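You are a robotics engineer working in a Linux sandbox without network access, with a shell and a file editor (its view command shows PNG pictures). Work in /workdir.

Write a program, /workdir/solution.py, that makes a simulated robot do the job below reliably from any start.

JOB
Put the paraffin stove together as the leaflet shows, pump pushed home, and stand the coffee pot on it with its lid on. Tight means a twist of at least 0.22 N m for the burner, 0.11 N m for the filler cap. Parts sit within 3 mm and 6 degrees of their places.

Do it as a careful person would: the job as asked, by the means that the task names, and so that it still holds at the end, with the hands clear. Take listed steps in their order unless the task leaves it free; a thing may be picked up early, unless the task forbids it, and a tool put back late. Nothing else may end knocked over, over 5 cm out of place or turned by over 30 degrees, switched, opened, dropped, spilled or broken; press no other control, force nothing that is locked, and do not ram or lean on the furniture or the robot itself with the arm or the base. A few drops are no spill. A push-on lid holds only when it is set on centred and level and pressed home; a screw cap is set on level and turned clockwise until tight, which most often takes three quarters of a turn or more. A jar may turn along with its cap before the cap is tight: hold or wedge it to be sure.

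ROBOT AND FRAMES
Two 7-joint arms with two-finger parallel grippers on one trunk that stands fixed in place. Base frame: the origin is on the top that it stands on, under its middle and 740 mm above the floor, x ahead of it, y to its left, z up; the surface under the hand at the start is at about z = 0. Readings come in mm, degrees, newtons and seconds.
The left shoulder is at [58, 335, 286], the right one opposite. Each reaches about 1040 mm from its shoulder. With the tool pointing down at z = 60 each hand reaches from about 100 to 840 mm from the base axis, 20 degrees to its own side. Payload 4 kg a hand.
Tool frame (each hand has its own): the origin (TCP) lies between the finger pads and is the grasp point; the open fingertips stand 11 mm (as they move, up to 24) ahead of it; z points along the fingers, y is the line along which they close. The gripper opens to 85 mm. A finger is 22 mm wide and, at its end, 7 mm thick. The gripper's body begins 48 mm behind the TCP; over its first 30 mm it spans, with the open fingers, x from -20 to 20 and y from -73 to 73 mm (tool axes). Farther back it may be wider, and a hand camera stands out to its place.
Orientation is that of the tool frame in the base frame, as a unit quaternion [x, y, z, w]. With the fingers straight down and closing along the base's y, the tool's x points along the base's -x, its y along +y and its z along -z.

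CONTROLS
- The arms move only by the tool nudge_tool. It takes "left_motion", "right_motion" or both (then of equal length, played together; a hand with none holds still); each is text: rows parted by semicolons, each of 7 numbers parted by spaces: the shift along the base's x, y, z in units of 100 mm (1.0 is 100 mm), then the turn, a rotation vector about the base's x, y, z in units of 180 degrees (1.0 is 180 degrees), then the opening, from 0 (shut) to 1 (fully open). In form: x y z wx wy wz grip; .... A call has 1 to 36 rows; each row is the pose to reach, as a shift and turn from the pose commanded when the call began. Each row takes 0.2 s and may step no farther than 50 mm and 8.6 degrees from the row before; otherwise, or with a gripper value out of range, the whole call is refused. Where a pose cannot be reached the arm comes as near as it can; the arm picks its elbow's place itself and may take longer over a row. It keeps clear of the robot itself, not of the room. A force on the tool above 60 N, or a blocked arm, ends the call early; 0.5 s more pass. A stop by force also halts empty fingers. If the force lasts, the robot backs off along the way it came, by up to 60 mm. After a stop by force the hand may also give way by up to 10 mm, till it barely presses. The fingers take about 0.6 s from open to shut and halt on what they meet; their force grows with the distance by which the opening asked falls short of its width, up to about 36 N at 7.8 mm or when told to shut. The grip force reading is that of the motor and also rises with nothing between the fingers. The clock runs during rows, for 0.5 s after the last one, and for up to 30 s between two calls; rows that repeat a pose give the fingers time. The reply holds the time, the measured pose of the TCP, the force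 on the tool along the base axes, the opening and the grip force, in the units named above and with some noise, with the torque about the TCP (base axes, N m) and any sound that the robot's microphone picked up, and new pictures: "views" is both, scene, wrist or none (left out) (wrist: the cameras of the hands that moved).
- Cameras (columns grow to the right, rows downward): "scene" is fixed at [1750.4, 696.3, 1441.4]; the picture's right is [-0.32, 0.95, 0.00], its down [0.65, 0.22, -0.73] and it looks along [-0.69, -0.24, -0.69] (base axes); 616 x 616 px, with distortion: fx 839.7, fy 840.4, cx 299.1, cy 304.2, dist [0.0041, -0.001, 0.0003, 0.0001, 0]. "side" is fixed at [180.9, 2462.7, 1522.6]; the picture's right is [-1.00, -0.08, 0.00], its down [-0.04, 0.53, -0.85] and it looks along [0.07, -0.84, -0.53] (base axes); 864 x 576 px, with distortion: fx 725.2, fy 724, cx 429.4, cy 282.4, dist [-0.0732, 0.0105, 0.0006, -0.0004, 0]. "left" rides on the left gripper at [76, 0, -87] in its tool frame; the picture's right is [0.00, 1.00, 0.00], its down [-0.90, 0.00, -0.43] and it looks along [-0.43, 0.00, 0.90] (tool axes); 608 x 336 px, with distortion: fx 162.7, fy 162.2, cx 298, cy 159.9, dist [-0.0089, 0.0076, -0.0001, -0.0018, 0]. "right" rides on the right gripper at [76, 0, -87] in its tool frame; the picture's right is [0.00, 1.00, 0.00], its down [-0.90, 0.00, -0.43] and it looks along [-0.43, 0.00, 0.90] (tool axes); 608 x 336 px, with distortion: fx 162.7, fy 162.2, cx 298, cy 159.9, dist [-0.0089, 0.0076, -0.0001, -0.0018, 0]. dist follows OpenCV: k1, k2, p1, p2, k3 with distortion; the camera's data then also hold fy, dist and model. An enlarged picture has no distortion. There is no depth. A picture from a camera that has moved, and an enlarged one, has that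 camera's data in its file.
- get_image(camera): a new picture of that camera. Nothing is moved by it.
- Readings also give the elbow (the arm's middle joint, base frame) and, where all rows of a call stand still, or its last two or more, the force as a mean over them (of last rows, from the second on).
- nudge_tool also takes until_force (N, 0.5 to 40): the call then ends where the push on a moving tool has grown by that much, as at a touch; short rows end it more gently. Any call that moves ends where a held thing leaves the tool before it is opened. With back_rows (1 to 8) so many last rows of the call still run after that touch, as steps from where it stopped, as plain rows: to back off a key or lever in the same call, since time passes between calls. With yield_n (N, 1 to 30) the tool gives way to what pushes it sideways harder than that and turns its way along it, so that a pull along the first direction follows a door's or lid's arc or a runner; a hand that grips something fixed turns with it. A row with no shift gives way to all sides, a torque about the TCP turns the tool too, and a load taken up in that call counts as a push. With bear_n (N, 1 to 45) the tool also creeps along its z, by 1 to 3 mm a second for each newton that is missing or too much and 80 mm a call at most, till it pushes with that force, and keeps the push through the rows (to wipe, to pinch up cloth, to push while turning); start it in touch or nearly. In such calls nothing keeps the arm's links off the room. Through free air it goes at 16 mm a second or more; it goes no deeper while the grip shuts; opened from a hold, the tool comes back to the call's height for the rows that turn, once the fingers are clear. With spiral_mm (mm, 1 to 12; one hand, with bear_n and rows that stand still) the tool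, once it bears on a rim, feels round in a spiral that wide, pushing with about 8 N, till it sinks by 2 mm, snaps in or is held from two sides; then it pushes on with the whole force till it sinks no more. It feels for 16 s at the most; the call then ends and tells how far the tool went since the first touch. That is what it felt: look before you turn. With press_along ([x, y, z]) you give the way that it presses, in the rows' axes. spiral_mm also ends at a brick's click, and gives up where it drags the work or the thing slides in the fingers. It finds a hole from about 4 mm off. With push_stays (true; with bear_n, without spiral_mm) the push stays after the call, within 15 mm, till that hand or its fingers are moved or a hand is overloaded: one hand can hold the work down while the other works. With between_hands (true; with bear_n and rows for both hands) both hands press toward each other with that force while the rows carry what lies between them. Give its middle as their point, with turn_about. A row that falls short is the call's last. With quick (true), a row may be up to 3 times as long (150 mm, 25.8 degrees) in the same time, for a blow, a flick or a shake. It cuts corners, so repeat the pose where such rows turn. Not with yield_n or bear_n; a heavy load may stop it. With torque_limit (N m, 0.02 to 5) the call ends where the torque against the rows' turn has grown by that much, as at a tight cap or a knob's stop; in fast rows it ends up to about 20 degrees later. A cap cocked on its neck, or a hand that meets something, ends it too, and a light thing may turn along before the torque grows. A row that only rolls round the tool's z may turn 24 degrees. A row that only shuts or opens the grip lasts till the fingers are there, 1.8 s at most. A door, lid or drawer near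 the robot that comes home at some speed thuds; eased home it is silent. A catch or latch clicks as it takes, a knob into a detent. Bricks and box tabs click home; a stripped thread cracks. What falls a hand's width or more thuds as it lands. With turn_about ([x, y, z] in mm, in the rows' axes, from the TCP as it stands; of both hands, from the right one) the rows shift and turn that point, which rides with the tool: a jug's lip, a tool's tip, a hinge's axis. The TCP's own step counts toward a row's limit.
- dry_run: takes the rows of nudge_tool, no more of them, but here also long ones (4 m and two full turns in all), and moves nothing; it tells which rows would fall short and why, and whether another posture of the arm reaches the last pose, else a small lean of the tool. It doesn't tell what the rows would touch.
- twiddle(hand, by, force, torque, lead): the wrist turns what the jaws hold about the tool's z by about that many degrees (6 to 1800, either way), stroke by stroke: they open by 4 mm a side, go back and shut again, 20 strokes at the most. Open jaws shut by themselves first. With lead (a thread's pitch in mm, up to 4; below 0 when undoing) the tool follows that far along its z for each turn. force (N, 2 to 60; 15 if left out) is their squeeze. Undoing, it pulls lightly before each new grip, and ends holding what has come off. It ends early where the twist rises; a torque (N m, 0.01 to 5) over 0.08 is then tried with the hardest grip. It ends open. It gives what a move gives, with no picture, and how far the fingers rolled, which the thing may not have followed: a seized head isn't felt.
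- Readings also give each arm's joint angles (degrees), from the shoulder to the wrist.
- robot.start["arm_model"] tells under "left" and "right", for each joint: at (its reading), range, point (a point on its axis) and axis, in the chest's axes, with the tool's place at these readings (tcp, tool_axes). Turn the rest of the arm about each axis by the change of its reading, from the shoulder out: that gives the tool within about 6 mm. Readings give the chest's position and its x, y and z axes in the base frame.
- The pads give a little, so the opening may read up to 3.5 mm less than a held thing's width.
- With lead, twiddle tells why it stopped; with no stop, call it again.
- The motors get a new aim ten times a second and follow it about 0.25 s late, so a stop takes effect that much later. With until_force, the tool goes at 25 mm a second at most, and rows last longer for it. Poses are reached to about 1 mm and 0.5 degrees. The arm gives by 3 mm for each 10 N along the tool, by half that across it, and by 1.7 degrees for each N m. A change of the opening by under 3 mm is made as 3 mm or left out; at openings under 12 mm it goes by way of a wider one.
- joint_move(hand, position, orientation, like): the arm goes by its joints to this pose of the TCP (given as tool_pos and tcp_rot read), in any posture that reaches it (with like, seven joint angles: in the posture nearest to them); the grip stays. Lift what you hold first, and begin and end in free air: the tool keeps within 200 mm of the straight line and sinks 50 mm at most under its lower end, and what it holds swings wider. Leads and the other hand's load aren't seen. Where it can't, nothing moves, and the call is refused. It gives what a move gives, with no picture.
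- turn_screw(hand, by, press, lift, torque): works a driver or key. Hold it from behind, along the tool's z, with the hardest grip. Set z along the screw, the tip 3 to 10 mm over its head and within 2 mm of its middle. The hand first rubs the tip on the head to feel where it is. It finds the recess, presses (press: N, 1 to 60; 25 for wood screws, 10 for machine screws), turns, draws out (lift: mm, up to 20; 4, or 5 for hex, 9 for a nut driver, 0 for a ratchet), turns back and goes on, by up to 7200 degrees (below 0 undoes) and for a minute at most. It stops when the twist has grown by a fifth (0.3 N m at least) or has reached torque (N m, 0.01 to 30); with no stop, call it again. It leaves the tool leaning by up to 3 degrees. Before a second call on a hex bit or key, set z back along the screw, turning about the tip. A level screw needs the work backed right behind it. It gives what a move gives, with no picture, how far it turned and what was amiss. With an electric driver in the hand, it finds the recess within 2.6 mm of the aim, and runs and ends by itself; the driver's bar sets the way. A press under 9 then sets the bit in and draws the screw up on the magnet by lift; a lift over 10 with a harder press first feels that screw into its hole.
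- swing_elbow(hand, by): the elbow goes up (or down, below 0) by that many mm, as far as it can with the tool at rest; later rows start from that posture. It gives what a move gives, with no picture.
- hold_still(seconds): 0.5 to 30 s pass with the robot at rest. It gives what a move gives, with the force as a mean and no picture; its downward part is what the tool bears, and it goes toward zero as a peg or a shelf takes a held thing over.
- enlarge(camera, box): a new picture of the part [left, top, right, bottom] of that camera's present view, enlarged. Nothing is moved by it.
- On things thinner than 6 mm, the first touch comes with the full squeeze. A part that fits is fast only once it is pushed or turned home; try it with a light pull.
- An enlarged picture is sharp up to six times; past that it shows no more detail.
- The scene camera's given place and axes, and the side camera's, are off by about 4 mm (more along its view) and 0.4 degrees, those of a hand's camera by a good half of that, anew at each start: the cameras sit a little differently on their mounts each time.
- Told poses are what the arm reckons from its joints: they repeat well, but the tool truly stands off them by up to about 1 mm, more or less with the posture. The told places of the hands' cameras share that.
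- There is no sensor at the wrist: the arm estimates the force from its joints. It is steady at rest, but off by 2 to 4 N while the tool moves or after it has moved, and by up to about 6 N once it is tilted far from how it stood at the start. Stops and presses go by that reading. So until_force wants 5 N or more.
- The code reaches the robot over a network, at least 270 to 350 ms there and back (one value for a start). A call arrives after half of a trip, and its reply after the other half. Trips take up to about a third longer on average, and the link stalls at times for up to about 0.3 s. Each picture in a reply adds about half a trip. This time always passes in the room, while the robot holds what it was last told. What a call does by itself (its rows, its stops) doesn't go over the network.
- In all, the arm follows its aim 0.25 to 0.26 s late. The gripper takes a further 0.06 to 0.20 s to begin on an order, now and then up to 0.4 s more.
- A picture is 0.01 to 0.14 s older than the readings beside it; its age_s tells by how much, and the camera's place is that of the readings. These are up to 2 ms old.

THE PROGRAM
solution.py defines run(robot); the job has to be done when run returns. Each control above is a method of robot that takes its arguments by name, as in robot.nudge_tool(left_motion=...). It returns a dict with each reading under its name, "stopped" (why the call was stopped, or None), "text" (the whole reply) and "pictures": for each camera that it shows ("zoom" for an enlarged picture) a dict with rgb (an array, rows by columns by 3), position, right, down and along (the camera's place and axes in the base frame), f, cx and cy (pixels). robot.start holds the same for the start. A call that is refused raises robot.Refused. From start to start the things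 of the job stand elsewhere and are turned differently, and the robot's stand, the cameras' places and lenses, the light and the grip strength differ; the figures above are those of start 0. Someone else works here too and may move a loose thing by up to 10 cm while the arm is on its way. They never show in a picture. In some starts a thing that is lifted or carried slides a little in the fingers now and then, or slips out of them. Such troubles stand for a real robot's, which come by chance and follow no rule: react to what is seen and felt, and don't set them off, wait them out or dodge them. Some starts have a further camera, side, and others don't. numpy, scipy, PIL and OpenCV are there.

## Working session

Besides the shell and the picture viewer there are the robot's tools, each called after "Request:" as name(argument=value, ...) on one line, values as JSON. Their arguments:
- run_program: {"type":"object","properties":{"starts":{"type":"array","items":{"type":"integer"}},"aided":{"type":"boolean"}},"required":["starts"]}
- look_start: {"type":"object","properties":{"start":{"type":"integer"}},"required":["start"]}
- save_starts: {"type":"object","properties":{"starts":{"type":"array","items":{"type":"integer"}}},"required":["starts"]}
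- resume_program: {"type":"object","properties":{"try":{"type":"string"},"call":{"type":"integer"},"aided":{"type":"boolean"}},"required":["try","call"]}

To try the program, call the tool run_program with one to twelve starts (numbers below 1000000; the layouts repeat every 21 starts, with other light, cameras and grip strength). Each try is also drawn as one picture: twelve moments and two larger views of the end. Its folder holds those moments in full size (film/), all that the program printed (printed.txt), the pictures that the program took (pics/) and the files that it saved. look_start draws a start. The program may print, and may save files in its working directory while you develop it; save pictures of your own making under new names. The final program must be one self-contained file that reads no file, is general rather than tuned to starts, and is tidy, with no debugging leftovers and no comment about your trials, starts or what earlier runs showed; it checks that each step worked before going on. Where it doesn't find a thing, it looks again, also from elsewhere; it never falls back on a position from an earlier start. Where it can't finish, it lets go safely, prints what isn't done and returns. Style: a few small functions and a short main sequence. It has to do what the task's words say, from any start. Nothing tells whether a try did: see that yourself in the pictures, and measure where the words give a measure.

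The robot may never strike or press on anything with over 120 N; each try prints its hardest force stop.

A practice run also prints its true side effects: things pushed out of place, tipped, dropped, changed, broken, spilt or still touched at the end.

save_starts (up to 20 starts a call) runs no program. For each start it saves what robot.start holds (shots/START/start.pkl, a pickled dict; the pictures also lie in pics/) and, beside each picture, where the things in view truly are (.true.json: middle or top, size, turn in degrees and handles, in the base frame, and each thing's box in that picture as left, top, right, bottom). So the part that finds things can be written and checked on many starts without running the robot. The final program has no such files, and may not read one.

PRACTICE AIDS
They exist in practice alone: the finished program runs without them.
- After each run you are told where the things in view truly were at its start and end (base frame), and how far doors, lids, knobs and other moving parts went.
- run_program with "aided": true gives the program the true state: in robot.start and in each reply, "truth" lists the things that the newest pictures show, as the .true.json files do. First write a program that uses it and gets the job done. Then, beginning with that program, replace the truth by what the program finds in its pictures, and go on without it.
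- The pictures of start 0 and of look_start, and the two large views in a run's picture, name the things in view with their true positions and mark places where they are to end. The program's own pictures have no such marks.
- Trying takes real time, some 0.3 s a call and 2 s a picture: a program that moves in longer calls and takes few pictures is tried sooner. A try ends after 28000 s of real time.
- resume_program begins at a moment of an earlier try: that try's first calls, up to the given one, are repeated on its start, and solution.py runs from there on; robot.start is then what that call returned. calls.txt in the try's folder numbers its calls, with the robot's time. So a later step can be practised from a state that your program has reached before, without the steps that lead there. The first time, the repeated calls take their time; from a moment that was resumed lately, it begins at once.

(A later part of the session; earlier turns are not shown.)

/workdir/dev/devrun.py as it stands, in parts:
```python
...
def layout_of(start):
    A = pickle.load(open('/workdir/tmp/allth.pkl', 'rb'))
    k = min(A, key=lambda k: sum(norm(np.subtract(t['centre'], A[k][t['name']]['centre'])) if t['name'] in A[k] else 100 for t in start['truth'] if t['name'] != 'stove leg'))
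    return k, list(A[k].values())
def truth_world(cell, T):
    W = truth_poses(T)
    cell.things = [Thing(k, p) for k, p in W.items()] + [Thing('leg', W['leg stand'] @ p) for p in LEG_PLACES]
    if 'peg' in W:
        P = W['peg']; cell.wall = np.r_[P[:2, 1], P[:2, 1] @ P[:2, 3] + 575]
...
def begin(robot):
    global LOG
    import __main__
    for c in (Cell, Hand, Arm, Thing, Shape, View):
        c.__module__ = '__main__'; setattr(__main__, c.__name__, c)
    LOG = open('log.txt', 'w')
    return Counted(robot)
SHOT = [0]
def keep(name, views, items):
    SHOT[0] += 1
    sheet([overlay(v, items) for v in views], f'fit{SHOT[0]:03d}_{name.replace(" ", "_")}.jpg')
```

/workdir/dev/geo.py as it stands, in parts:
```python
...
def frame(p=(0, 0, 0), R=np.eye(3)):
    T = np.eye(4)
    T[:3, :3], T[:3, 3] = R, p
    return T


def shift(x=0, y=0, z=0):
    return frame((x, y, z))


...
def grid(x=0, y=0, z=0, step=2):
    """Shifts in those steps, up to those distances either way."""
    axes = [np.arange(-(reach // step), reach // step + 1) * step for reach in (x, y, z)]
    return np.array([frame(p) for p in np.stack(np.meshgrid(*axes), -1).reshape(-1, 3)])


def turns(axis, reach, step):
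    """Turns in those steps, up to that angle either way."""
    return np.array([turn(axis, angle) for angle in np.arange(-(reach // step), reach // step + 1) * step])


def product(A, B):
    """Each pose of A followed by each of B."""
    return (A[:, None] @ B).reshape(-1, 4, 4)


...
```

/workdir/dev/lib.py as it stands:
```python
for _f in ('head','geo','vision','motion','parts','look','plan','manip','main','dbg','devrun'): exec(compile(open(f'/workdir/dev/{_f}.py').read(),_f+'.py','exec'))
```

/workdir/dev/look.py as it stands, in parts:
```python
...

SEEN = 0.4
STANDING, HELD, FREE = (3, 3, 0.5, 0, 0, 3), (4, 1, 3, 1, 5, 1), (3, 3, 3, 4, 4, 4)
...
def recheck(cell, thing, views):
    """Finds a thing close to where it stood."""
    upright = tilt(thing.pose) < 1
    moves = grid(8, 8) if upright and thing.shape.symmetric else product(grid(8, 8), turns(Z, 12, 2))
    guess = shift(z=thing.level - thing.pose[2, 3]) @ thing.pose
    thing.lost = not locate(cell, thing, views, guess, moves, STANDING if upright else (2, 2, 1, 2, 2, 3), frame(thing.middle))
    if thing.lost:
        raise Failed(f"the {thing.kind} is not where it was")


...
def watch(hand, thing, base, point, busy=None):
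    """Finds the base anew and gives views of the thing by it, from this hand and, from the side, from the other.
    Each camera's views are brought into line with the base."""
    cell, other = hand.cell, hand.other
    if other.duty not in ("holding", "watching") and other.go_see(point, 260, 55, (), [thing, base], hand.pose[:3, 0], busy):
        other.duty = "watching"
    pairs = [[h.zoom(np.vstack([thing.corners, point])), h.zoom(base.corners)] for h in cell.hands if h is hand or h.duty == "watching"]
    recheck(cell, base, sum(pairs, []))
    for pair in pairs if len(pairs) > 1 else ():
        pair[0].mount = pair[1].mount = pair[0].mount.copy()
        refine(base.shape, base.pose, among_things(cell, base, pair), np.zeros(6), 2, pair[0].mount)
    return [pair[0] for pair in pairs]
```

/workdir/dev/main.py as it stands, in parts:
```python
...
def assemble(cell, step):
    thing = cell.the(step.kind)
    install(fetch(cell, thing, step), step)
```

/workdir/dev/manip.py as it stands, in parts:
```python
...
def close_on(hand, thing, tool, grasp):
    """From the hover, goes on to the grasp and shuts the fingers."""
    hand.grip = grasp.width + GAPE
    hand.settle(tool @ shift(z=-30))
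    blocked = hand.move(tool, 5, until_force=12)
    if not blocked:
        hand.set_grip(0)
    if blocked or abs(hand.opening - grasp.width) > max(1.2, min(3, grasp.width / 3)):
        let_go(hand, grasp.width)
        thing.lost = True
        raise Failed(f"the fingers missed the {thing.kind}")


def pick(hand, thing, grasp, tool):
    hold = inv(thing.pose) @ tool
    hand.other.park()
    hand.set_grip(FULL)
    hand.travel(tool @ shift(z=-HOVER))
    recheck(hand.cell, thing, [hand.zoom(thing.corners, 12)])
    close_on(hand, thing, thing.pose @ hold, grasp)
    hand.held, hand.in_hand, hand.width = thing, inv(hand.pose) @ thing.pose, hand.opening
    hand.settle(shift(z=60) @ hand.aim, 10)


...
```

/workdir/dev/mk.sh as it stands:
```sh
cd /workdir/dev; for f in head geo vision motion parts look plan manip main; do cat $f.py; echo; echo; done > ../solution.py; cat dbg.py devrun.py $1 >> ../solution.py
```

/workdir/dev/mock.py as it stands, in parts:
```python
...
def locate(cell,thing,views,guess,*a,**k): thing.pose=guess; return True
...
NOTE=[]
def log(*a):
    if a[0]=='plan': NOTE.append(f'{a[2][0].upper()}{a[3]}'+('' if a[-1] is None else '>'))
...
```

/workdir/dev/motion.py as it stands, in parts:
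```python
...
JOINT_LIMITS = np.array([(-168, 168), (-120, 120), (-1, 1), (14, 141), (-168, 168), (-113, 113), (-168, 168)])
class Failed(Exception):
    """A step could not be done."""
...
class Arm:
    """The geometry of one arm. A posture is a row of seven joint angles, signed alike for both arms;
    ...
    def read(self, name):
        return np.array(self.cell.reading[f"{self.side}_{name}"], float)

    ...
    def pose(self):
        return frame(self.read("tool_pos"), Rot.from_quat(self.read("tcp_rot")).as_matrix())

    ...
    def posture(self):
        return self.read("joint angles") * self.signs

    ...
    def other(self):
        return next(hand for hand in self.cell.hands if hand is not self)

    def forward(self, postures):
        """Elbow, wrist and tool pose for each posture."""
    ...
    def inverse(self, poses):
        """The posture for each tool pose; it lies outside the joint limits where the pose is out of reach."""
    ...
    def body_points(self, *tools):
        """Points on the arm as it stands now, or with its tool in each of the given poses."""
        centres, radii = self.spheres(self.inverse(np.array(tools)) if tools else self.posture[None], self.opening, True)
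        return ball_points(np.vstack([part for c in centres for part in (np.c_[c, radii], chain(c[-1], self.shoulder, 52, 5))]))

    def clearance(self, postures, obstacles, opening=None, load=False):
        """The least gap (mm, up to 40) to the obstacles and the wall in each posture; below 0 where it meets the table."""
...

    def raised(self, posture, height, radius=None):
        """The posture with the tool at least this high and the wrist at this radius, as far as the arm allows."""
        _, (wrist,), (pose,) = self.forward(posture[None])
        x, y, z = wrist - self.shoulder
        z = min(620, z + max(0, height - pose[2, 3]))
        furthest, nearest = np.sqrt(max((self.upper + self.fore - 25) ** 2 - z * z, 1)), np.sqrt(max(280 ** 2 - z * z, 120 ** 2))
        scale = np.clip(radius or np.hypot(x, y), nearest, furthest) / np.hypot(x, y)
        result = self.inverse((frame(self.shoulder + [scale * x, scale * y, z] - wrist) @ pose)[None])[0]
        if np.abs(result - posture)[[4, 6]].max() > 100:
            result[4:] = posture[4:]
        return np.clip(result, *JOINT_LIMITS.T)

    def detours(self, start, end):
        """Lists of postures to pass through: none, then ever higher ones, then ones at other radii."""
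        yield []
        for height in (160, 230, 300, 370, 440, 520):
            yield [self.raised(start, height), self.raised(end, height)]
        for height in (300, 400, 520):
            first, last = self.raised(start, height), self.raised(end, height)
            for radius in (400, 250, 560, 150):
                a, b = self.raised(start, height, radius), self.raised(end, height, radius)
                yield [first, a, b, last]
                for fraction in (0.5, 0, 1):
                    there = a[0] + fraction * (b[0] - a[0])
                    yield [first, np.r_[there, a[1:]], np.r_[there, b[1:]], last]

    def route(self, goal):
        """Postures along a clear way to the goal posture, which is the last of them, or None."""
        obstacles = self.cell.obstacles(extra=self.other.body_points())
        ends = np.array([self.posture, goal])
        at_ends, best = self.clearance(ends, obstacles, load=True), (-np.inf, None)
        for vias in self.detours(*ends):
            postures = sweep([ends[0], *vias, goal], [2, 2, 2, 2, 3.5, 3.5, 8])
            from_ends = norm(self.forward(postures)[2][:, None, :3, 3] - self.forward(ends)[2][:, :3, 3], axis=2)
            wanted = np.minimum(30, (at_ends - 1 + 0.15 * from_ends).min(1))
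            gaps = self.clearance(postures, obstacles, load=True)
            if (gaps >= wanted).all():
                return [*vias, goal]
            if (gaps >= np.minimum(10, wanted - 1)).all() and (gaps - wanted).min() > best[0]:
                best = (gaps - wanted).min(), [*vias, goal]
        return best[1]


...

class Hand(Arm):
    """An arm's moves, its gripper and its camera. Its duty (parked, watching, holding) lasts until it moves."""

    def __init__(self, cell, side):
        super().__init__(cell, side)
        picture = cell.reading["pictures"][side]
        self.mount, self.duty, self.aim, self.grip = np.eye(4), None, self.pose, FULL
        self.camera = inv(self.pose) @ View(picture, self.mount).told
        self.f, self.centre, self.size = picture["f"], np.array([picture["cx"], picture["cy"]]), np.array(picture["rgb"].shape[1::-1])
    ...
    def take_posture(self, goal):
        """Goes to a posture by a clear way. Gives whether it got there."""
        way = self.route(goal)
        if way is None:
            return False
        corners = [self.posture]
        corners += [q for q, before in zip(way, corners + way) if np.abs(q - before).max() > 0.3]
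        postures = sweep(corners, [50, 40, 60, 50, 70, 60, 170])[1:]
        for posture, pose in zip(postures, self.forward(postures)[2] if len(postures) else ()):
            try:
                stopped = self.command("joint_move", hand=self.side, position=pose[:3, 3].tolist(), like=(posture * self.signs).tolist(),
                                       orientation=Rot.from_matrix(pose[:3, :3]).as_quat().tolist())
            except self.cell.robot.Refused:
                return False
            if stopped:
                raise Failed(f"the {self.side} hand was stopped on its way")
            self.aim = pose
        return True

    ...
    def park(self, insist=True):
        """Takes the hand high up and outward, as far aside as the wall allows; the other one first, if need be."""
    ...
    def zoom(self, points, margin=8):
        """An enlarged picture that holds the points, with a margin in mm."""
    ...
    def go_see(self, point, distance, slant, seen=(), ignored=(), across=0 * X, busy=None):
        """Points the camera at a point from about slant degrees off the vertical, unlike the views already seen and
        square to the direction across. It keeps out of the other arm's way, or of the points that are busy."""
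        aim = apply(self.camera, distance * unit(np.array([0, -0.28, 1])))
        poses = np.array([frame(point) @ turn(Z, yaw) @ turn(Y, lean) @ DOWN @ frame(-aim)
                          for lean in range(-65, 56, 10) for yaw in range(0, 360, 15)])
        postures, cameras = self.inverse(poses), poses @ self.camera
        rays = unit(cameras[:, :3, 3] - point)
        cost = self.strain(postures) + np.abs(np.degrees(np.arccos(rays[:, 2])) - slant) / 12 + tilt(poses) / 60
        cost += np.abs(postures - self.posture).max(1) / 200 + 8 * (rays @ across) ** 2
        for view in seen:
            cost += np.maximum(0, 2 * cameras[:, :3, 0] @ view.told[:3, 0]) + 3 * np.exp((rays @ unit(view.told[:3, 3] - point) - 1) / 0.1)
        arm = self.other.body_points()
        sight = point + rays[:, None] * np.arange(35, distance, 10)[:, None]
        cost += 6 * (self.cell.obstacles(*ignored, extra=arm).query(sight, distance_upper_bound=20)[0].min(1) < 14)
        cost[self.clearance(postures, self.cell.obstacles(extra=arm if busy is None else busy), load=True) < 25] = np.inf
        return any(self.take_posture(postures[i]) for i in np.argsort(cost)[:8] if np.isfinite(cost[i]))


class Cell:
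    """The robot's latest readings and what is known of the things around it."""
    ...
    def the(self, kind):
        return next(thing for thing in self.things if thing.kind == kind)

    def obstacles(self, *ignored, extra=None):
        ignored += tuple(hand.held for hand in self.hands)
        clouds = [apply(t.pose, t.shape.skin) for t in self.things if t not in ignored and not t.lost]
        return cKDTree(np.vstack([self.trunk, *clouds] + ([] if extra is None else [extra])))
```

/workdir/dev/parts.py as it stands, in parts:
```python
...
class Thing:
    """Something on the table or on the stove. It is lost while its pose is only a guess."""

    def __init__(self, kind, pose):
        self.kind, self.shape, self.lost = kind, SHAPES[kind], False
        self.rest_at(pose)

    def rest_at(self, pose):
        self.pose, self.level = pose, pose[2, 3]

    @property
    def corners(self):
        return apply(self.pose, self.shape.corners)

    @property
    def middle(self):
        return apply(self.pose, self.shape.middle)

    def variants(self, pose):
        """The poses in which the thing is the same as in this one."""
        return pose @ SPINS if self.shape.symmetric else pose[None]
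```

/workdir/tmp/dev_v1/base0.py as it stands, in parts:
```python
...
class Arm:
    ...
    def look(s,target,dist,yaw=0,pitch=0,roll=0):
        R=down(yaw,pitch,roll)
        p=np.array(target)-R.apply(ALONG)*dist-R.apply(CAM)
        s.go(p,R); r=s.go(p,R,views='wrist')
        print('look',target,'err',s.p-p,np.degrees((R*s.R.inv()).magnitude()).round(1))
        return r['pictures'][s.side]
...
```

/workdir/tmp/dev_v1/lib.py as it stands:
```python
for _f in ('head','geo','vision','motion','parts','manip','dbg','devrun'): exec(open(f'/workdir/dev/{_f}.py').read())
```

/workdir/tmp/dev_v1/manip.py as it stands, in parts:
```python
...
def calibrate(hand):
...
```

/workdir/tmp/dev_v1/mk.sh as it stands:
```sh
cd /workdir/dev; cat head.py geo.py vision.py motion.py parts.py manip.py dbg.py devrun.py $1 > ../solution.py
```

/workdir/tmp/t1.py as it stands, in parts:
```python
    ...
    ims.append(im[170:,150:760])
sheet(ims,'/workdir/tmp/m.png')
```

```bash
cd /workdir; python3 - <<'E'
p='/workdir/dev/motion.py'; s=open(p).read()
a=s.index("    def detours(self"); b=s.index("    def route(self")
s=s[:a]+'''    def backed(self, posture, distance):
        """The posture with the tool drawn back along its fingers."""
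        result = self.inverse(self.forward(posture[None])[2] @ shift(z=-distance))[0]
        return np.clip(result, *JOINT_LIMITS.T) if np.abs(result - posture).max() < 90 else posture

    def detours(self, start, end):
        """Lists of postures to pass through: none, then ever higher ones, then ones at other radii."""
        backed = [(start, end)] + [(self.backed(start, a), self.backed(end, b)) for a, b in ((0, 90), (90, 0), (90, 90), (180, 180))]
        for a, b in backed:
            yield [a, b]
            for height in (160, 230, 300, 370, 440, 520):
                yield [a, self.raised(a, height), self.raised(b, height), b]
        for a, b in backed[::3]:
            for height in (300, 400, 520):
                first, last = self.raised(a, height), self.raised(b, height)
                for radius in (400, 250, 560, 150):
                    c, d = self.raised(a, height, radius), self.raised(b, height, radius)
                    yield [a, first, c, d, last, b]
                    for there in np.linspace(c[0], d[0], 3):
                        yield [a, first, np.r_[there, c[1:]], np.r_[there, d[1:]], last, b]

'''+s[b:]
s=s.replace("q for q, before in zip(way, corners + way) if np.abs(q - before).max() > 0.3]","q for q, before in zip(way, corners + way) if np.abs(q - before).max() > 0.3]")
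open(p,'w').write(s)
E
timeout 550 python3 dev/mock.py 7
```

```text
7 27s 163 | pump L2.8 [55,0.1] [NO VIEW] | fill R4.1 [65,0.2] FAILED(the left arm found no clear way) | spir L0.5 [55,0.0] | burn L6.0 [55,0.0] [65,0.0] | smal L1.0 [65,0.3] | larg R0.6 [65,0.3] | leg L0.4 [55,0.2] | leg L0.4 [55,0.2] | leg L0.8 [55,0.4] | ring L0.5 [45,0.4] | pot R0.7 [75,0.0] | lid R0.5 [65,0.2]
```

```bash
cd /workdir; python3 - <<'E'
p='/workdir/dev/mock.py'; s=open(p).read()
s=s.replace("NOTE=[]\n",'''NOTE=[]
_rt=Arm.route
def rt(h,goal):
    w=_rt(h,goal)
    if w is None and os.environ.get('V'):
        ob=h.cell.obstacles(extra=h.other.body_points()); ends=np.array([h.posture,goal])
        print('   no route',NOTE[-3:],h.side,ends.round().astype(int).tolist(),'gaps',h.clearance(ends,ob,load=True).round(),'other',h.other.posture.round().astype(int))
    return w
Arm.route=rt
''')
open(p,'w').write(s)
E
V=1 timeout 550 python3 dev/mock.py 7 | cut -c1-250 | head -20
```

```text
   no route ['| pump', 'L2.8', '[55,0.1]'] right [[69, 25, 0, 112, -18, 40, 84], [7, 32, 0, 110, 62, 53, 51]] gaps [ 7. 30.] other [-44  29   0 107  14  36 -54]
   no route ['| pump', 'L2.8', '[55,0.1]'] right [[69, 25, 0, 112, -18, 40, 84], [7, 39, 0, 93, 50, 66, 53]] gaps [ 7. 40.] other [-44  29   0 107  14  36 -54]
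   no route ['| pump', 'L2.8', '[55,0.1]'] right [[69, 25, 0, 112, -18, 40, 84], [-1, 39, 0, 113, 70, 60, 33]] gaps [ 7. 40.] other [-44  29   0 107  14  36 -54]
   no route ['| pump', 'L2.8', '[55,0.1]'] right [[69, 25, 0, 112, -18, 40, 84], [14, 35, 0, 91, 41, 61, 67]] gaps [ 7. 26.] other [-44  29   0 107  14  36 -54]
   no route ['| pump', 'L2.8', '[55,0.1]'] right [[69, 25, 0, 112, -18, 40, 84], [0, 33, 0, 131, 93, 52, 20]] gaps [ 7. 32.] other [-44  29   0 107  14  36 -54]
   no route ['| pump', 'L2.8', '[55,0.1]'] right [[69, 25, 0, 112, -18, 40, 84], [0, 46, 0, 93, 56, 73, 41]] gaps [ 7. 40.] other [-44  29   0 107  14  36 -54]
   no route ['| pump', 'L2.8', '[55,0.1]'] right [[69, 25, 0, 112, -18, 40, 84], [-5, 55, 0, 90, 60, 80, 33]] gaps [ 7. 30.] other [-44  29   0 107  14  36 -54]
   no route ['| pump', 'L2.8', '[55,0.1]'] right [[69, 25, 0, 112, -18, 40, 84], [12, 23, 0, 123, 65, 34, -118]] gaps [ 7. 27.] other [-44  29   0 107  14  36 -54]
   no route ['| fill', 'R4.1', '[65,0.2]'] left [[-8, 47, 0, 79, -41, 94, -40], [-92, 26, 0, 134, 65, 41, 31]] gaps [29. 18.] other [  47   30    0  105    0   45 -102]
7 28s 163 | pump L2.8 [55,0.1] [NO VIEW] | fill R4.1 [65,0.2] FAILED(the left arm found no clear way) | spir L0.5 [55,0.0] | burn L6.0 [55,0.0] [65,0.0] | smal L1.0 [65,0.3] | larg R0.6 [65,0.3] | leg L0.4 [55,0.2] | leg L0.4 [55,0.2] | leg L0.8 [55,
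```

```bash
cd /workdir; python3 - <<'E'
p='/workdir/dev/motion.py'; s=open(p).read()
a=s.index("    def raised(self"); b=s.index("class Hand(Arm)")
s=s[:a]+'''    def raised(self, posture, height):
        """The posture with the tool at least this high, as far as the arm allows."""
        _, (wrist,), (pose,) = self.forward(posture[None])
        x, y, z = wrist - self.shoulder
        z = min(620, z + max(0, height - pose[2, 3]))
        scale = min(1, np.sqrt(max((self.upper + self.fore - 25) ** 2 - z * z, 1)) / np.hypot(x, y))
        result = self.inverse((frame(self.shoulder + [scale * x, scale * y, z] - wrist) @ pose)[None])[0]
        if np.abs(result - posture)[[4, 6]].max() > 100:
            result[4:] = posture[4:]
        return np.clip(result, *JOINT_LIMITS.T)

    def route(self, goal):
        """Postures along a clear way from the present one to the goal, or None."""
        obstacles = self.cell.obstacles(extra=self.other.body_points())
        start, ends = self.posture, np.array([self.posture, goal])
        at_ends, places = self.clearance(ends, obstacles, load=True), self.forward(ends)[2][:, :3, 3]

        def clear(corners, wanted=12):
            postures = sweep(corners, [2, 2, 2, 2, 3.5, 3.5, 8])
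            from_ends = norm(self.forward(postures)[2][:, None, :3, 3] - places, axis=2)
            near_ends = (at_ends - 1 - (wanted < 20) * at_ends.clip(0) / 3 + wanted * from_ends / 200).min(1)
            return (self.clearance(postures, obstacles, load=True) >= np.minimum(wanted, near_ends)).all()

        ways = [[start, goal]] + [[start, self.raised(start, z), self.raised(goal, z), goal] for z in (160, 230, 300, 370, 440, 520)]
        return next((way for wanted in (30, 15) for way in ways if clear(way, wanted)), None) or explore(start, goal, clear)


def sweep(corners, steps):
    """Postures along straight lines between the given ones, no further apart than the steps."""
    lines = [np.linspace(a, b, int(np.abs((b - a) / steps).max()) + 2)[1:] for a, b in zip(corners, corners[1:])]
    return np.vstack([corners[0], *lines])


def explore(start, goal, clear):
    """A way between two postures, from trees of random steps that grow from both until they meet, or None."""
    trees, random, weights = ([[start]], [[goal]]), np.random.default_rng(0), [1, 1, 0, 1, 0.5, 0.5, 0.2]
    for i in range(600):
        aim = random.uniform((-120, -30, 0, 30, -80, 15, -160), (120, 60, 0, 135, 80, 110, 160))
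        branch = min(trees[i % 2], key=lambda way: norm((way[-1] - aim) * weights))
        tip = branch[-1] + (aim - branch[-1]) * min(1, random.uniform(5, 50) / norm((aim - branch[-1]) * weights))
        if clear([branch[-1], tip]):
            trees[i % 2].append(branch + [tip])
            nearest = min(trees[1 - i % 2], key=lambda way: norm((way[-1] - tip) * weights))
            if clear([tip, nearest[-1]]):
                rest, way = (branch + [tip] + nearest[::-1])[::-1 if i % 2 else 1], [start]
                while len(rest) > 1:
                    rest = rest[next((k for k in range(len(rest) - 1, 1, -1) if clear([rest[0], rest[k]])), 1):]
                    way.append(rest[0])
                return way
    return None


'''+s[b:]
s=s.replace('''        corners = [self.posture]
        corners += [q for q, before in zip(way, corners + way) if np.abs(q - before).max() > 0.3]
''','''        corners = way[:1] + [after for before, after in zip(way, way[1:]) if np.abs(after - before).max() > 0.3]
''')
s=s.replace("for i in np.argsort(cost)[:8] if","for i in np.argsort(cost)[:4] if")
open(p,'w').write(s)
E
V=1 timeout 550 python3 dev/mock.py 7 | cut -c1-350 | head -20
```

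```text
7 18s 167 | pump L2.8 [55,0.1] [55,0.1] | fill R4.1 [65,0.2] [65,0.2] | spir L0.5 [65,0.2] | burn L6.0 [65,0.0] [65,0.0] | smal L1.0 [65,0.3] | larg R0.6 [65,0.3] | leg L0.4 [55,0.2] | leg L0.4 [55,0.2] | leg L0.8 [55,0.4] | ring L0.5 [45,0.4] | pot R0.7 [75,0.0] | lid R0.5 [65,0.2]
```

```bash
cd /workdir; cat > dev/a1.py <<'E'
def find_burner(cell):
    burner = cell.the('burner'); views = []
    hand = min(cell.hands, key=lambda h: abs(norm(h.shoulder[:2] - burner.middle[:2]) - 450)); hand.other.park()
    for slant in (10, 40):
        if hand.go_see(burner.middle, 230, slant, views, [burner]): views.append(hand.zoom(burner.corners, 20))
    c = frame(burner.middle)
    locate(cell, burner, views, burner.pose, product(grid(6, 6, 4), turns(Z, 180, 5)), (3, 3, 2, 3, 3, 5), c)
    burner.rest_at(burner.pose)
def run(robot):
    global LAX
    LAX = True
    robot = begin(robot); cell = Cell(robot)
    k, T = layout_of(robot.start); truth_world(cell, T)
    for h in cell.hands: calibrate(h)
    find_burner(cell)
    for step in STEPS:
        log('######', step.kind)
        try: assemble(cell, step)
        except Failed as e:
            print('FAILED', step.kind, e); log('FAILED', e); return
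    for h in cell.hands: h.park()
E
sh dev/mk.sh a1.py; (python3 dev/mock.py 0 1 2 3 4 5 6 8 9 10 > tmp/mock_a.txt 2>&1 &); (python3 dev/mock.py 11 12 13 14 15 16 17 18 19 20 > tmp/mock_b.txt 2>&1 &)
```

```text
(no output)
```

Request:
run_program(starts=[7], aided=true)

```text
start 7: the program ran to its end; ended at 158 s after 70 calls; force stops 0; side effects: stove tank is still touched; stove pump is still touched; picture: runs/018_start7/film.png
truly, at the start (base frame, mm): stove tank middle [377.0, 35.0, 52.0], turned -1.0 degrees; pump plunger middle [176.0, -182.0, 20.0], turned 31.0 degrees; spirit cup middle [202.0, -58.0, 7.0], turned 49.0 degrees; small burner cap middle [375.0, -110.0, 10.0], turned -164.0 degrees; large burner cap middle [159.0, 117.0, 14.0], turned 35.0 degrees; stove leg middle [485.0, 250.0, 99.0], turned -149.0 degrees; stove leg middle [459.0, 293.0, 99.0], turned -149.0 degrees; stove leg middle [433.0, 336.0, 99.0], turned -149.0 degrees; pot ring middle [344.0, 561.0, 5.0], turned -151.0 degrees; copper coffee pot middle [451.0, -338.0, 46.0], turned 104.0 degrees; coffee pot lid middle [488.0, -142.0, 21.0], turned 65.0 degrees; filler cap middle [219.0, 168.0, 9.0], turned 162.0 degrees; burner middle [201.0, 418.0, 20.0], turned 121.0 degrees; stove leaflet middle [684.0, -111.0, 133.0], turned -90.0 degrees; leg stand middle [454.0, 290.0, 23.0], turned -59.0 degrees; burner peg middle [245.0, 245.0, 12.0], turned -90.0 degrees
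truly, at the end (base frame, mm): stove tank middle [376.0, 34.0, 52.0], turned 0.0 degrees; pump plunger middle [526.0, 33.0, 37.0], turned 92.0 degrees; spirit cup middle [202.0, -58.0, 7.0], turned 49.0 degrees; small burner cap middle [375.0, -110.0, 10.0], turned -164.0 degrees; large burner cap middle [159.0, 117.0, 14.0], turned 35.0 degrees; stove leg middle [485.0, 250.0, 99.0], turned -149.0 degrees; stove leg middle [459.0, 293.0, 99.0], turned -149.0 degrees; stove leg middle [433.0, 336.0, 99.0], turned -149.0 degrees; pot ring middle [344.0, 561.0, 5.0], turned -151.0 degrees; copper coffee pot middle [451.0, -338.0, 46.0], turned 104.0 degrees; coffee pot lid middle [488.0, -142.0, 21.0], turned 65.0 degrees; filler cap middle [219.0, 168.0, 9.0], turned 162.0 degrees; burner middle [201.0, 418.0, 20.0], turned 121.0 degrees; stove leaflet middle [684.0, -111.0, 133.0], turned -90.0 degrees; burner peg middle [245.0, 245.0, 12.0], turned -90.0 degrees; pump rest middle [177.0, -181.0, 11.0], turned -60.0 degrees
FAILED pump the tank is not where it was
```

```bash
cd /workdir; grep -v "^#[0-9]" runs/018_start7/log.txt | cut -c1-150 | sed 's/ypr//g; s/  */ /g'; cat runs/018_start7/printed.txt | tail -5
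```

```text
 mount [ 1.39 0.99 -0.65] [ 0.02 -0.03 0.01] tank [378.8 35.68 0. ] [-1.02 -0. 0. ] 0.6 4
 mount [ 0.26 0.89 -2.11] [-0.15 0.28 0.02] tank [378.93 36. 0. ] [-0.58 -0. 0. ] 0.65 4
 located burner 0.61 [186.89 441.29 9.22] [-65.55 68.57 -6.54] moved [ 4.71 23.29 11.88] [-19.88 12.04 53.12] [0.18 0.61 0.61 0.61]
###### pump
plan pump left 2.8 grasp 11 first 1.0 None
 located pump 0.43 [ 151.98 -140.59 18.81] [ 143.38 89.68 -156.44] moved [1.19 0.74 0.14] [-0.12 0.3 1.18] [0.43 0.44 0.44 0.35]
 located tank 0.46 [379.05 34.21 0.5 ] [-0.59 -0. 0. ] moved [ 0.13 -1.79 0.5 ] [-0.01 -0. -0. ] [0.46 0.46 0.45 0.46]
 located pump 0.62 [481.54 35.1 71.73] [44.27 89.53 44.75] moved [-2.24 0.19 1.82] [ 0.14 -0.34 -0.2 ] [0.62 0.62 0.62 0.62]
 located tank 0.52 [378.93 34.55 0.33] [-0.47 -0. 0. ] moved [-0.12 0.34 -0.17] [ 0.11 -0. 0. ] [0.52 0.52 0.52 0.51]
 located pump 0.54 [480.63 33.16 38.71] [-28.82 89.6 -27.92] moved [-0.46 0.05 0.74] [-0.07 -0.24 0.27] [0.54 0.54 0.54 0.44]
 located tank 0.00 [378.93 34.55 0. ] [-0.47 -0. 0. ] moved [-0. -0. -0.33] [-0. 0. -0.] [0. 0. 0. 0.]
FAILED the tank is not where it was
FAILED pump the tank is not where it was
```

```bash
cd /workdir/runs/018_start7; cat > /workdir/dev/stack.py <<'E'
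import sys,cv2,numpy as np
# usage: stack.py scale files... -> /workdir/tmp/m.png, packed in rows
k=float(sys.argv[1]); ims=[]
for f in sys.argv[2:]:
    im=cv2.imread(f)
    if im.shape[0]>400 and im.shape[1]==1824:   # sheets wrap at three views
        im=np.hstack([im[:333],im[333:666,:608]])
    im=cv2.resize(im,None,fx=k,fy=k,interpolation=cv2.INTER_AREA); cv2.putText(im,f.split('/')[-1][:-4],(3,12),0,0.45,(0,255,255),1); ims.append(im)
rows=[[]];w=0
for im in ims:
    if w+im.shape[1]>1950 and rows[-1]: rows.append([]);w=0
    rows[-1].append(im);w+=im.shape[1]
M=np.zeros((sum(max(i.shape[0] for i in r) for r in rows),max(sum(i.shape[1] for i in r) for r in rows),3),np.uint8);y=0
for r in rows:
    x=0
    for i in r: M[y:y+i.shape[0],x:x+i.shape[1]]=i;x+=i.shape[1]
    y+=max(i.shape[0] for i in r)
cv2.imwrite('/workdir/tmp/m.png',M)
E
python3 /workdir/dev/stack.py 0.8 fit004* fit006* fit005* fit007*; cat /workdir/tmp/mock_?.txt
```

```text
0 25s 156 | pump R8.2 [35,0.3] [25,0.0] | fill L6.4> L2.0 [65,0.0] [65,0.0] | spir R0.5 [65,0.2] | burn L16.3> L3.2 [55,0.0] [35,0.3] | smal R1.0 [65,0.3] | larg R1.1 [65,0.3] | leg L0.7 [55,0.0] | leg L0.4 [55,0.2] | leg L0.3 [55,0.2] | ring L0.5 [55,0.0] | pot L0.7 [35,0.1] | lid L0.5 [65,0.2]
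1 53s 150 | pump R2.8 [65,0.3] [75,0.4] | fill L5.1 [45,0.5] [35,0.4] | spir R1.1 [NO VIEW] [35,0.1] | burn L9.5> L3.1 [45,0.6] [55,0.7] | smal R1.3 [65,0.0] | larg R0.6 [75,0.8] | leg L0.4 [55,0.0] | leg L1.1 [55,0.0] | leg L1.6 [45,0.5] | ring L1.8 [75,0.5] | pot L0.7 [75,0.3] | lid L0.5 [65,0.0]
2 23s 147 | pump Linf FAILED(neither hand can take the pump to its place) | fill L4.8 [45,0.4] [35,0.3] | spir R1.3 [65,0.4] | burn L10.7> L3.7 [45,0.3] [45,0.3] | smal L1.0 [65,0.1] | larg L0.6 [75,0.6] | leg R0.5 [55,0.1] | leg L1.0 [55,0.1] | leg L0.6 [55,0.1] | ring L0.5 [75,0.2] | pot L1.3 [75,0.1] | lid L0.5 [75,0.1]
3 37s 169 | pump L1.8 [55,0.4] [45,0.3] | fill R4.2 [65,0.1] [65,0.1] | spir L0.5 [65,0.1] | burn L9.3> R3.0 [55,0.1] [65,0.1] | smal L1.5 [65,0.1] | larg R1.2 [65,0.1] | leg R0.4 [55,0.1] | leg R0.4 [55,0.6] | leg R0.4 [55,0.1] | ring L0.5 [45,0.3] | pot L0.7 [75,0.1] | lid L0.5 [65,0.1]
4 52s 145 | pump Linf FAILED(neither hand can take the pump to its place) | fill R5.8> L2.2 [65,0.0] [65,0.0] | spir R1.1 [65,0.1] | burn R7.7> L2.0 [55,0.0] [65,0.0] | smal L1.7 [65,0.2] | larg L0.6 [65,0.0] | leg L1.0 [55,0.0] | leg L0.4 [55,0.2] | leg L0.3 [55,0.4] | ring L0.5 [75,0.0] | pot L0.7 [75,0.5] | lid L1.1 [75,0.2]
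11 17s 140 | pump L3.1 [55,0.1] [55,0.1] | fill R3.1 [65,0.1] [65,0.1] | spir R0.5 [75,0.6] | burn L7.1 [55,0.1] [65,0.2] | smal L1.0 [65,0.1] | larg L0.6 [65,0.1] | leg L1.0 [55,0.6] | leg L0.4 [55,0.1] | leg L0.3 [55,0.3] | ring L0.5 [75,0.2] | pot R0.7 [55,0.1] | lid R0.5 [75,0.7]
12 35s 162 | pump R2.0 [65,0.1] [65,0.1] | fill L2.8 [65,0.1] [65,0.1] | spir R0.5 [65,0.1] | burn L11.1> R1.9 [55,0.7] [55,0.5] | smal R1.0 [65,0.1] | larg L0.6 [65,0.1] | leg L0.4 [55,0.1] | leg L0.4 [55,0.5] | leg L0.3 [55,0.1] | ring L0.5 [55,0.3] | pot R15.8> L0.7 [75,0.1] | lid L0.5 [65,0.3]
13 31s 140 | pump L9.1 [55,0.1] [55,0.1] | fill R2.0 [65,0.3] [65,0.3] | spir R0.5 [65,0.2] | burn R26.1> L2.1 [55,0.0] [65,0.0] | smal R1.7 [65,0.0] | larg R0.7 [65,0.3] | leg L0.7 [55,0.4] | leg R0.4 [55,0.0] | leg R0.3 [55,0.2] | ring L0.5 [75,0.6] | pot Linf FAILED(neither hand can take the pot to its place) | lid L1.1 [65,0.1]
14 29s 150 | pump R6.9 [55,0.1] [25,0.1] | fill R5.9 [65,0.2] [65,0.2] | spir R0.5 [65,0.0] | burn L8.7> L2.2 [55,0.0] [55,0.6] | smal L1.0 [65,0.2] | larg L0.6 [65,0.2] | leg L1.4 [55,0.2] | leg L0.5 [55,0.4] | leg L0.3 [55,0.0] | ring L0.5 [35,0.4] | pot L0.7 [75,0.7] | lid R0.5 [65,0.4]
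15 52s 145 | pump R2.5 [65,0.5] [55,0.5] | fill Linf FAILED(neither hand can take the filler cap to its place) | spir R1.1 [65,0.4] | burn L11.3> L2.3 [55,0.1] [45,0.1] | smal L1.7 [45,0.3] | larg L0.8 [65,0.1] | leg L1.3 [55,0.3] | leg L0.4 [55,0.6] | leg L1.2 [55,0.0] | ring L0.6 [35,0.4] | pot L0.7 [75,0.6] | lid L0.5 [65,0.3]
```

View /workdir/tmp/m.png

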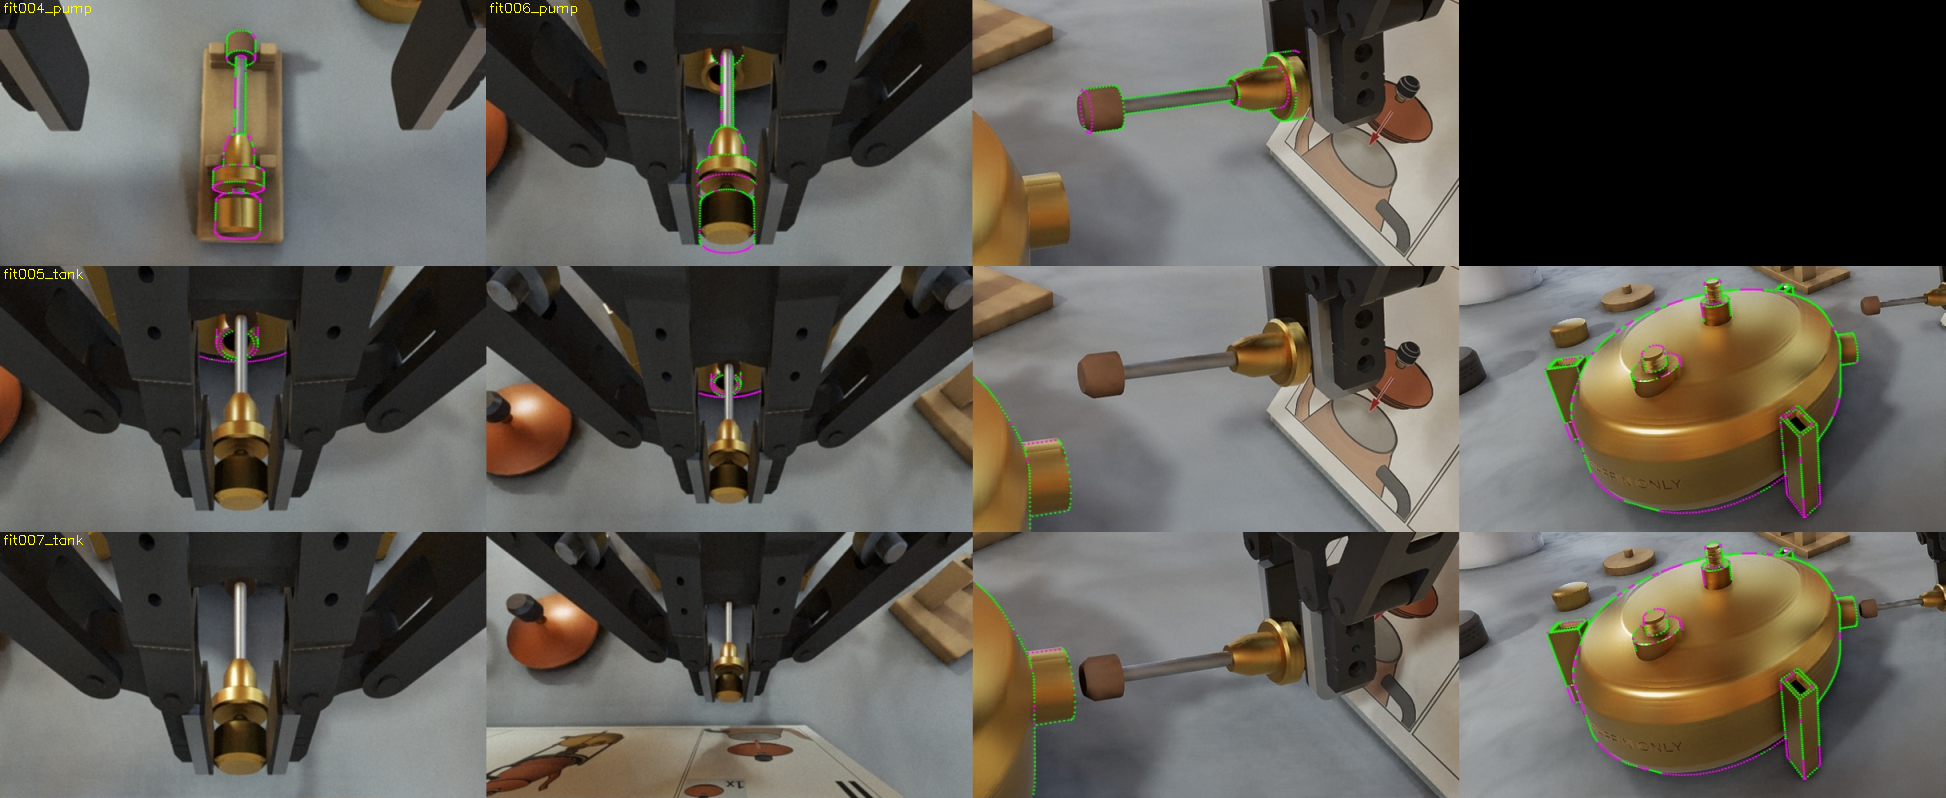

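```bash
cd /workdir; python3 - <<'E'
p='/workdir/dev/look.py'; s=open(p).read()
s=s.replace('''    recheck(cell, base, sum(pairs, []))
''','''    if not recheck(cell, base, sum(pairs, [])) and other.duty != "holding":
        raise base.missed()
''')
s=s.replace('''    thing.lost = not locate(cell, thing, views, guess, moves, STANDING if upright else (2, 2, 1, 2, 2, 3), frame(thing.middle))
    if thing.lost:
        raise Failed(f"the {thing.kind} is not where it was")
''','''    return locate(cell, thing, views, guess, moves, STANDING if upright else (2, 2, 1, 2, 2, 3), frame(thing.middle))
''').replace('"""Finds a thing close to where it stood."""','"""Finds a thing close to where it stood. Gives whether it is there."""').replace("SEEN = 0.4","SEEN = 0.33")
open(p,'w').write(s)
p='/workdir/dev/manip.py'; s=open(p).read()
s=s.replace('''    recheck(hand.cell, thing, [hand.zoom(thing.corners, 12)])
''','''    if not recheck(hand.cell, thing, [hand.zoom(thing.corners, 12)]):
        raise thing.missed()
''').replace('''        thing.lost = True
        raise Failed(f"the fingers missed the {thing.kind}")''','''        raise thing.missed()''')
open(p,'w').write(s)
p='/workdir/dev/parts.py'; s=open(p).read()
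s=s.replace('''    @property
    def corners(self):''','''    def missed(self):
        self.lost = True
        return Failed(f"the {self.kind} is not where it was")

    @property
    def corners(self):''')
open(p,'w').write(s)
p='/workdir/dev/devrun.py'; s=open(p).read()
s=s.replace('''    SHOT[0] += 1
''','''    SHOT[0] += 1
    with open('fits.pkl', 'ab') as f:
        pickle.dump(dict(n=SHOT[0], kind=name, pose=items[0][1], pieces=len(items[0][0].pieces), views=[dict(told=v.told, mount=v.mount.copy(), f=v.f, centre=v.centre, blockers=[(s.pieces, p) for s, p in v.blockers if len(s.pieces) < 12]) for v in views]), f)
''')
open(p,'w').write(s)
E
sh dev/mk.sh a1.py
```

```text
(no output)
```

Request:
run_program(starts=[7], aided=true)

```text
start 7: the program ran to its end; ended at 1299 s after 502 calls; force stops 0; side effects: none; picture: runs/019_start7/film.png
truly, at the start (base frame, mm): stove tank middle [377.0, 35.0, 52.0], turned -1.0 degrees; pump plunger middle [176.0, -182.0, 20.0], turned 31.0 degrees; spirit cup middle [202.0, -58.0, 7.0], turned 49.0 degrees; small burner cap middle [375.0, -110.0, 10.0], turned -164.0 degrees; large burner cap middle [159.0, 117.0, 14.0], turned 35.0 degrees; stove leg middle [485.0, 250.0, 99.0], turned -149.0 degrees; stove leg middle [459.0, 293.0, 99.0], turned -149.0 degrees; stove leg middle [433.0, 336.0, 99.0], turned -149.0 degrees; pot ring middle [344.0, 561.0, 5.0], turned -151.0 degrees; copper coffee pot middle [451.0, -338.0, 46.0], turned 104.0 degrees; coffee pot lid middle [488.0, -142.0, 21.0], turned 65.0 degrees; filler cap middle [219.0, 168.0, 9.0], turned 162.0 degrees; burner middle [201.0, 418.0, 20.0], turned 121.0 degrees; stove leaflet middle [684.0, -111.0, 133.0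], turned -90.0 degrees; leg stand middle [454.0, 290.0, 23.0], turned -59.0 degrees; burner peg middle [245.0, 245.0, 12.0], turned -90.0 degrees
truly, at the end (base frame, mm): stove tank middle [376.0, 36.0, 52.0], turned 1.0 degrees; pump plunger middle [453.0, 37.0, 38.0], turned 92.0 degrees; spirit cup middle [379.0, 36.0, 97.0], turned -133.0 degrees; small burner cap middle [379.0, 36.0, 147.0], turned -88.0 degrees; large burner cap middle [379.0, 36.0, 151.0], turned 137.0 degrees; stove leg middle [412.0, -19.0, 102.0], turned -59.0 degrees; stove leg middle [314.0, 34.0, 102.0], turned -180.0 degrees; stove leg middle [409.0, 92.0, 102.0], turned 61.0 degrees; pot ring middle [378.0, 36.0, 181.0], turned -164.0 degrees; copper coffee pot middle [450.0, -338.0, 46.0], turned 105.0 degrees; coffee pot lid middle [488.0, -142.0, 21.0], turned 65.0 degrees; filler cap middle [356.0, -11.0, 87.0], turned -117.0 degrees; burner middle [379.0, 36.0, 122.0], turned 115.0 degrees; stove leaflet middle [684.0, -111.0, 133.0], turned -90.0 degrees; pump rest middle [177.0, -181.0, 11.0], turned -60.0 degrees
FAILED pot the pot is not where it was
```

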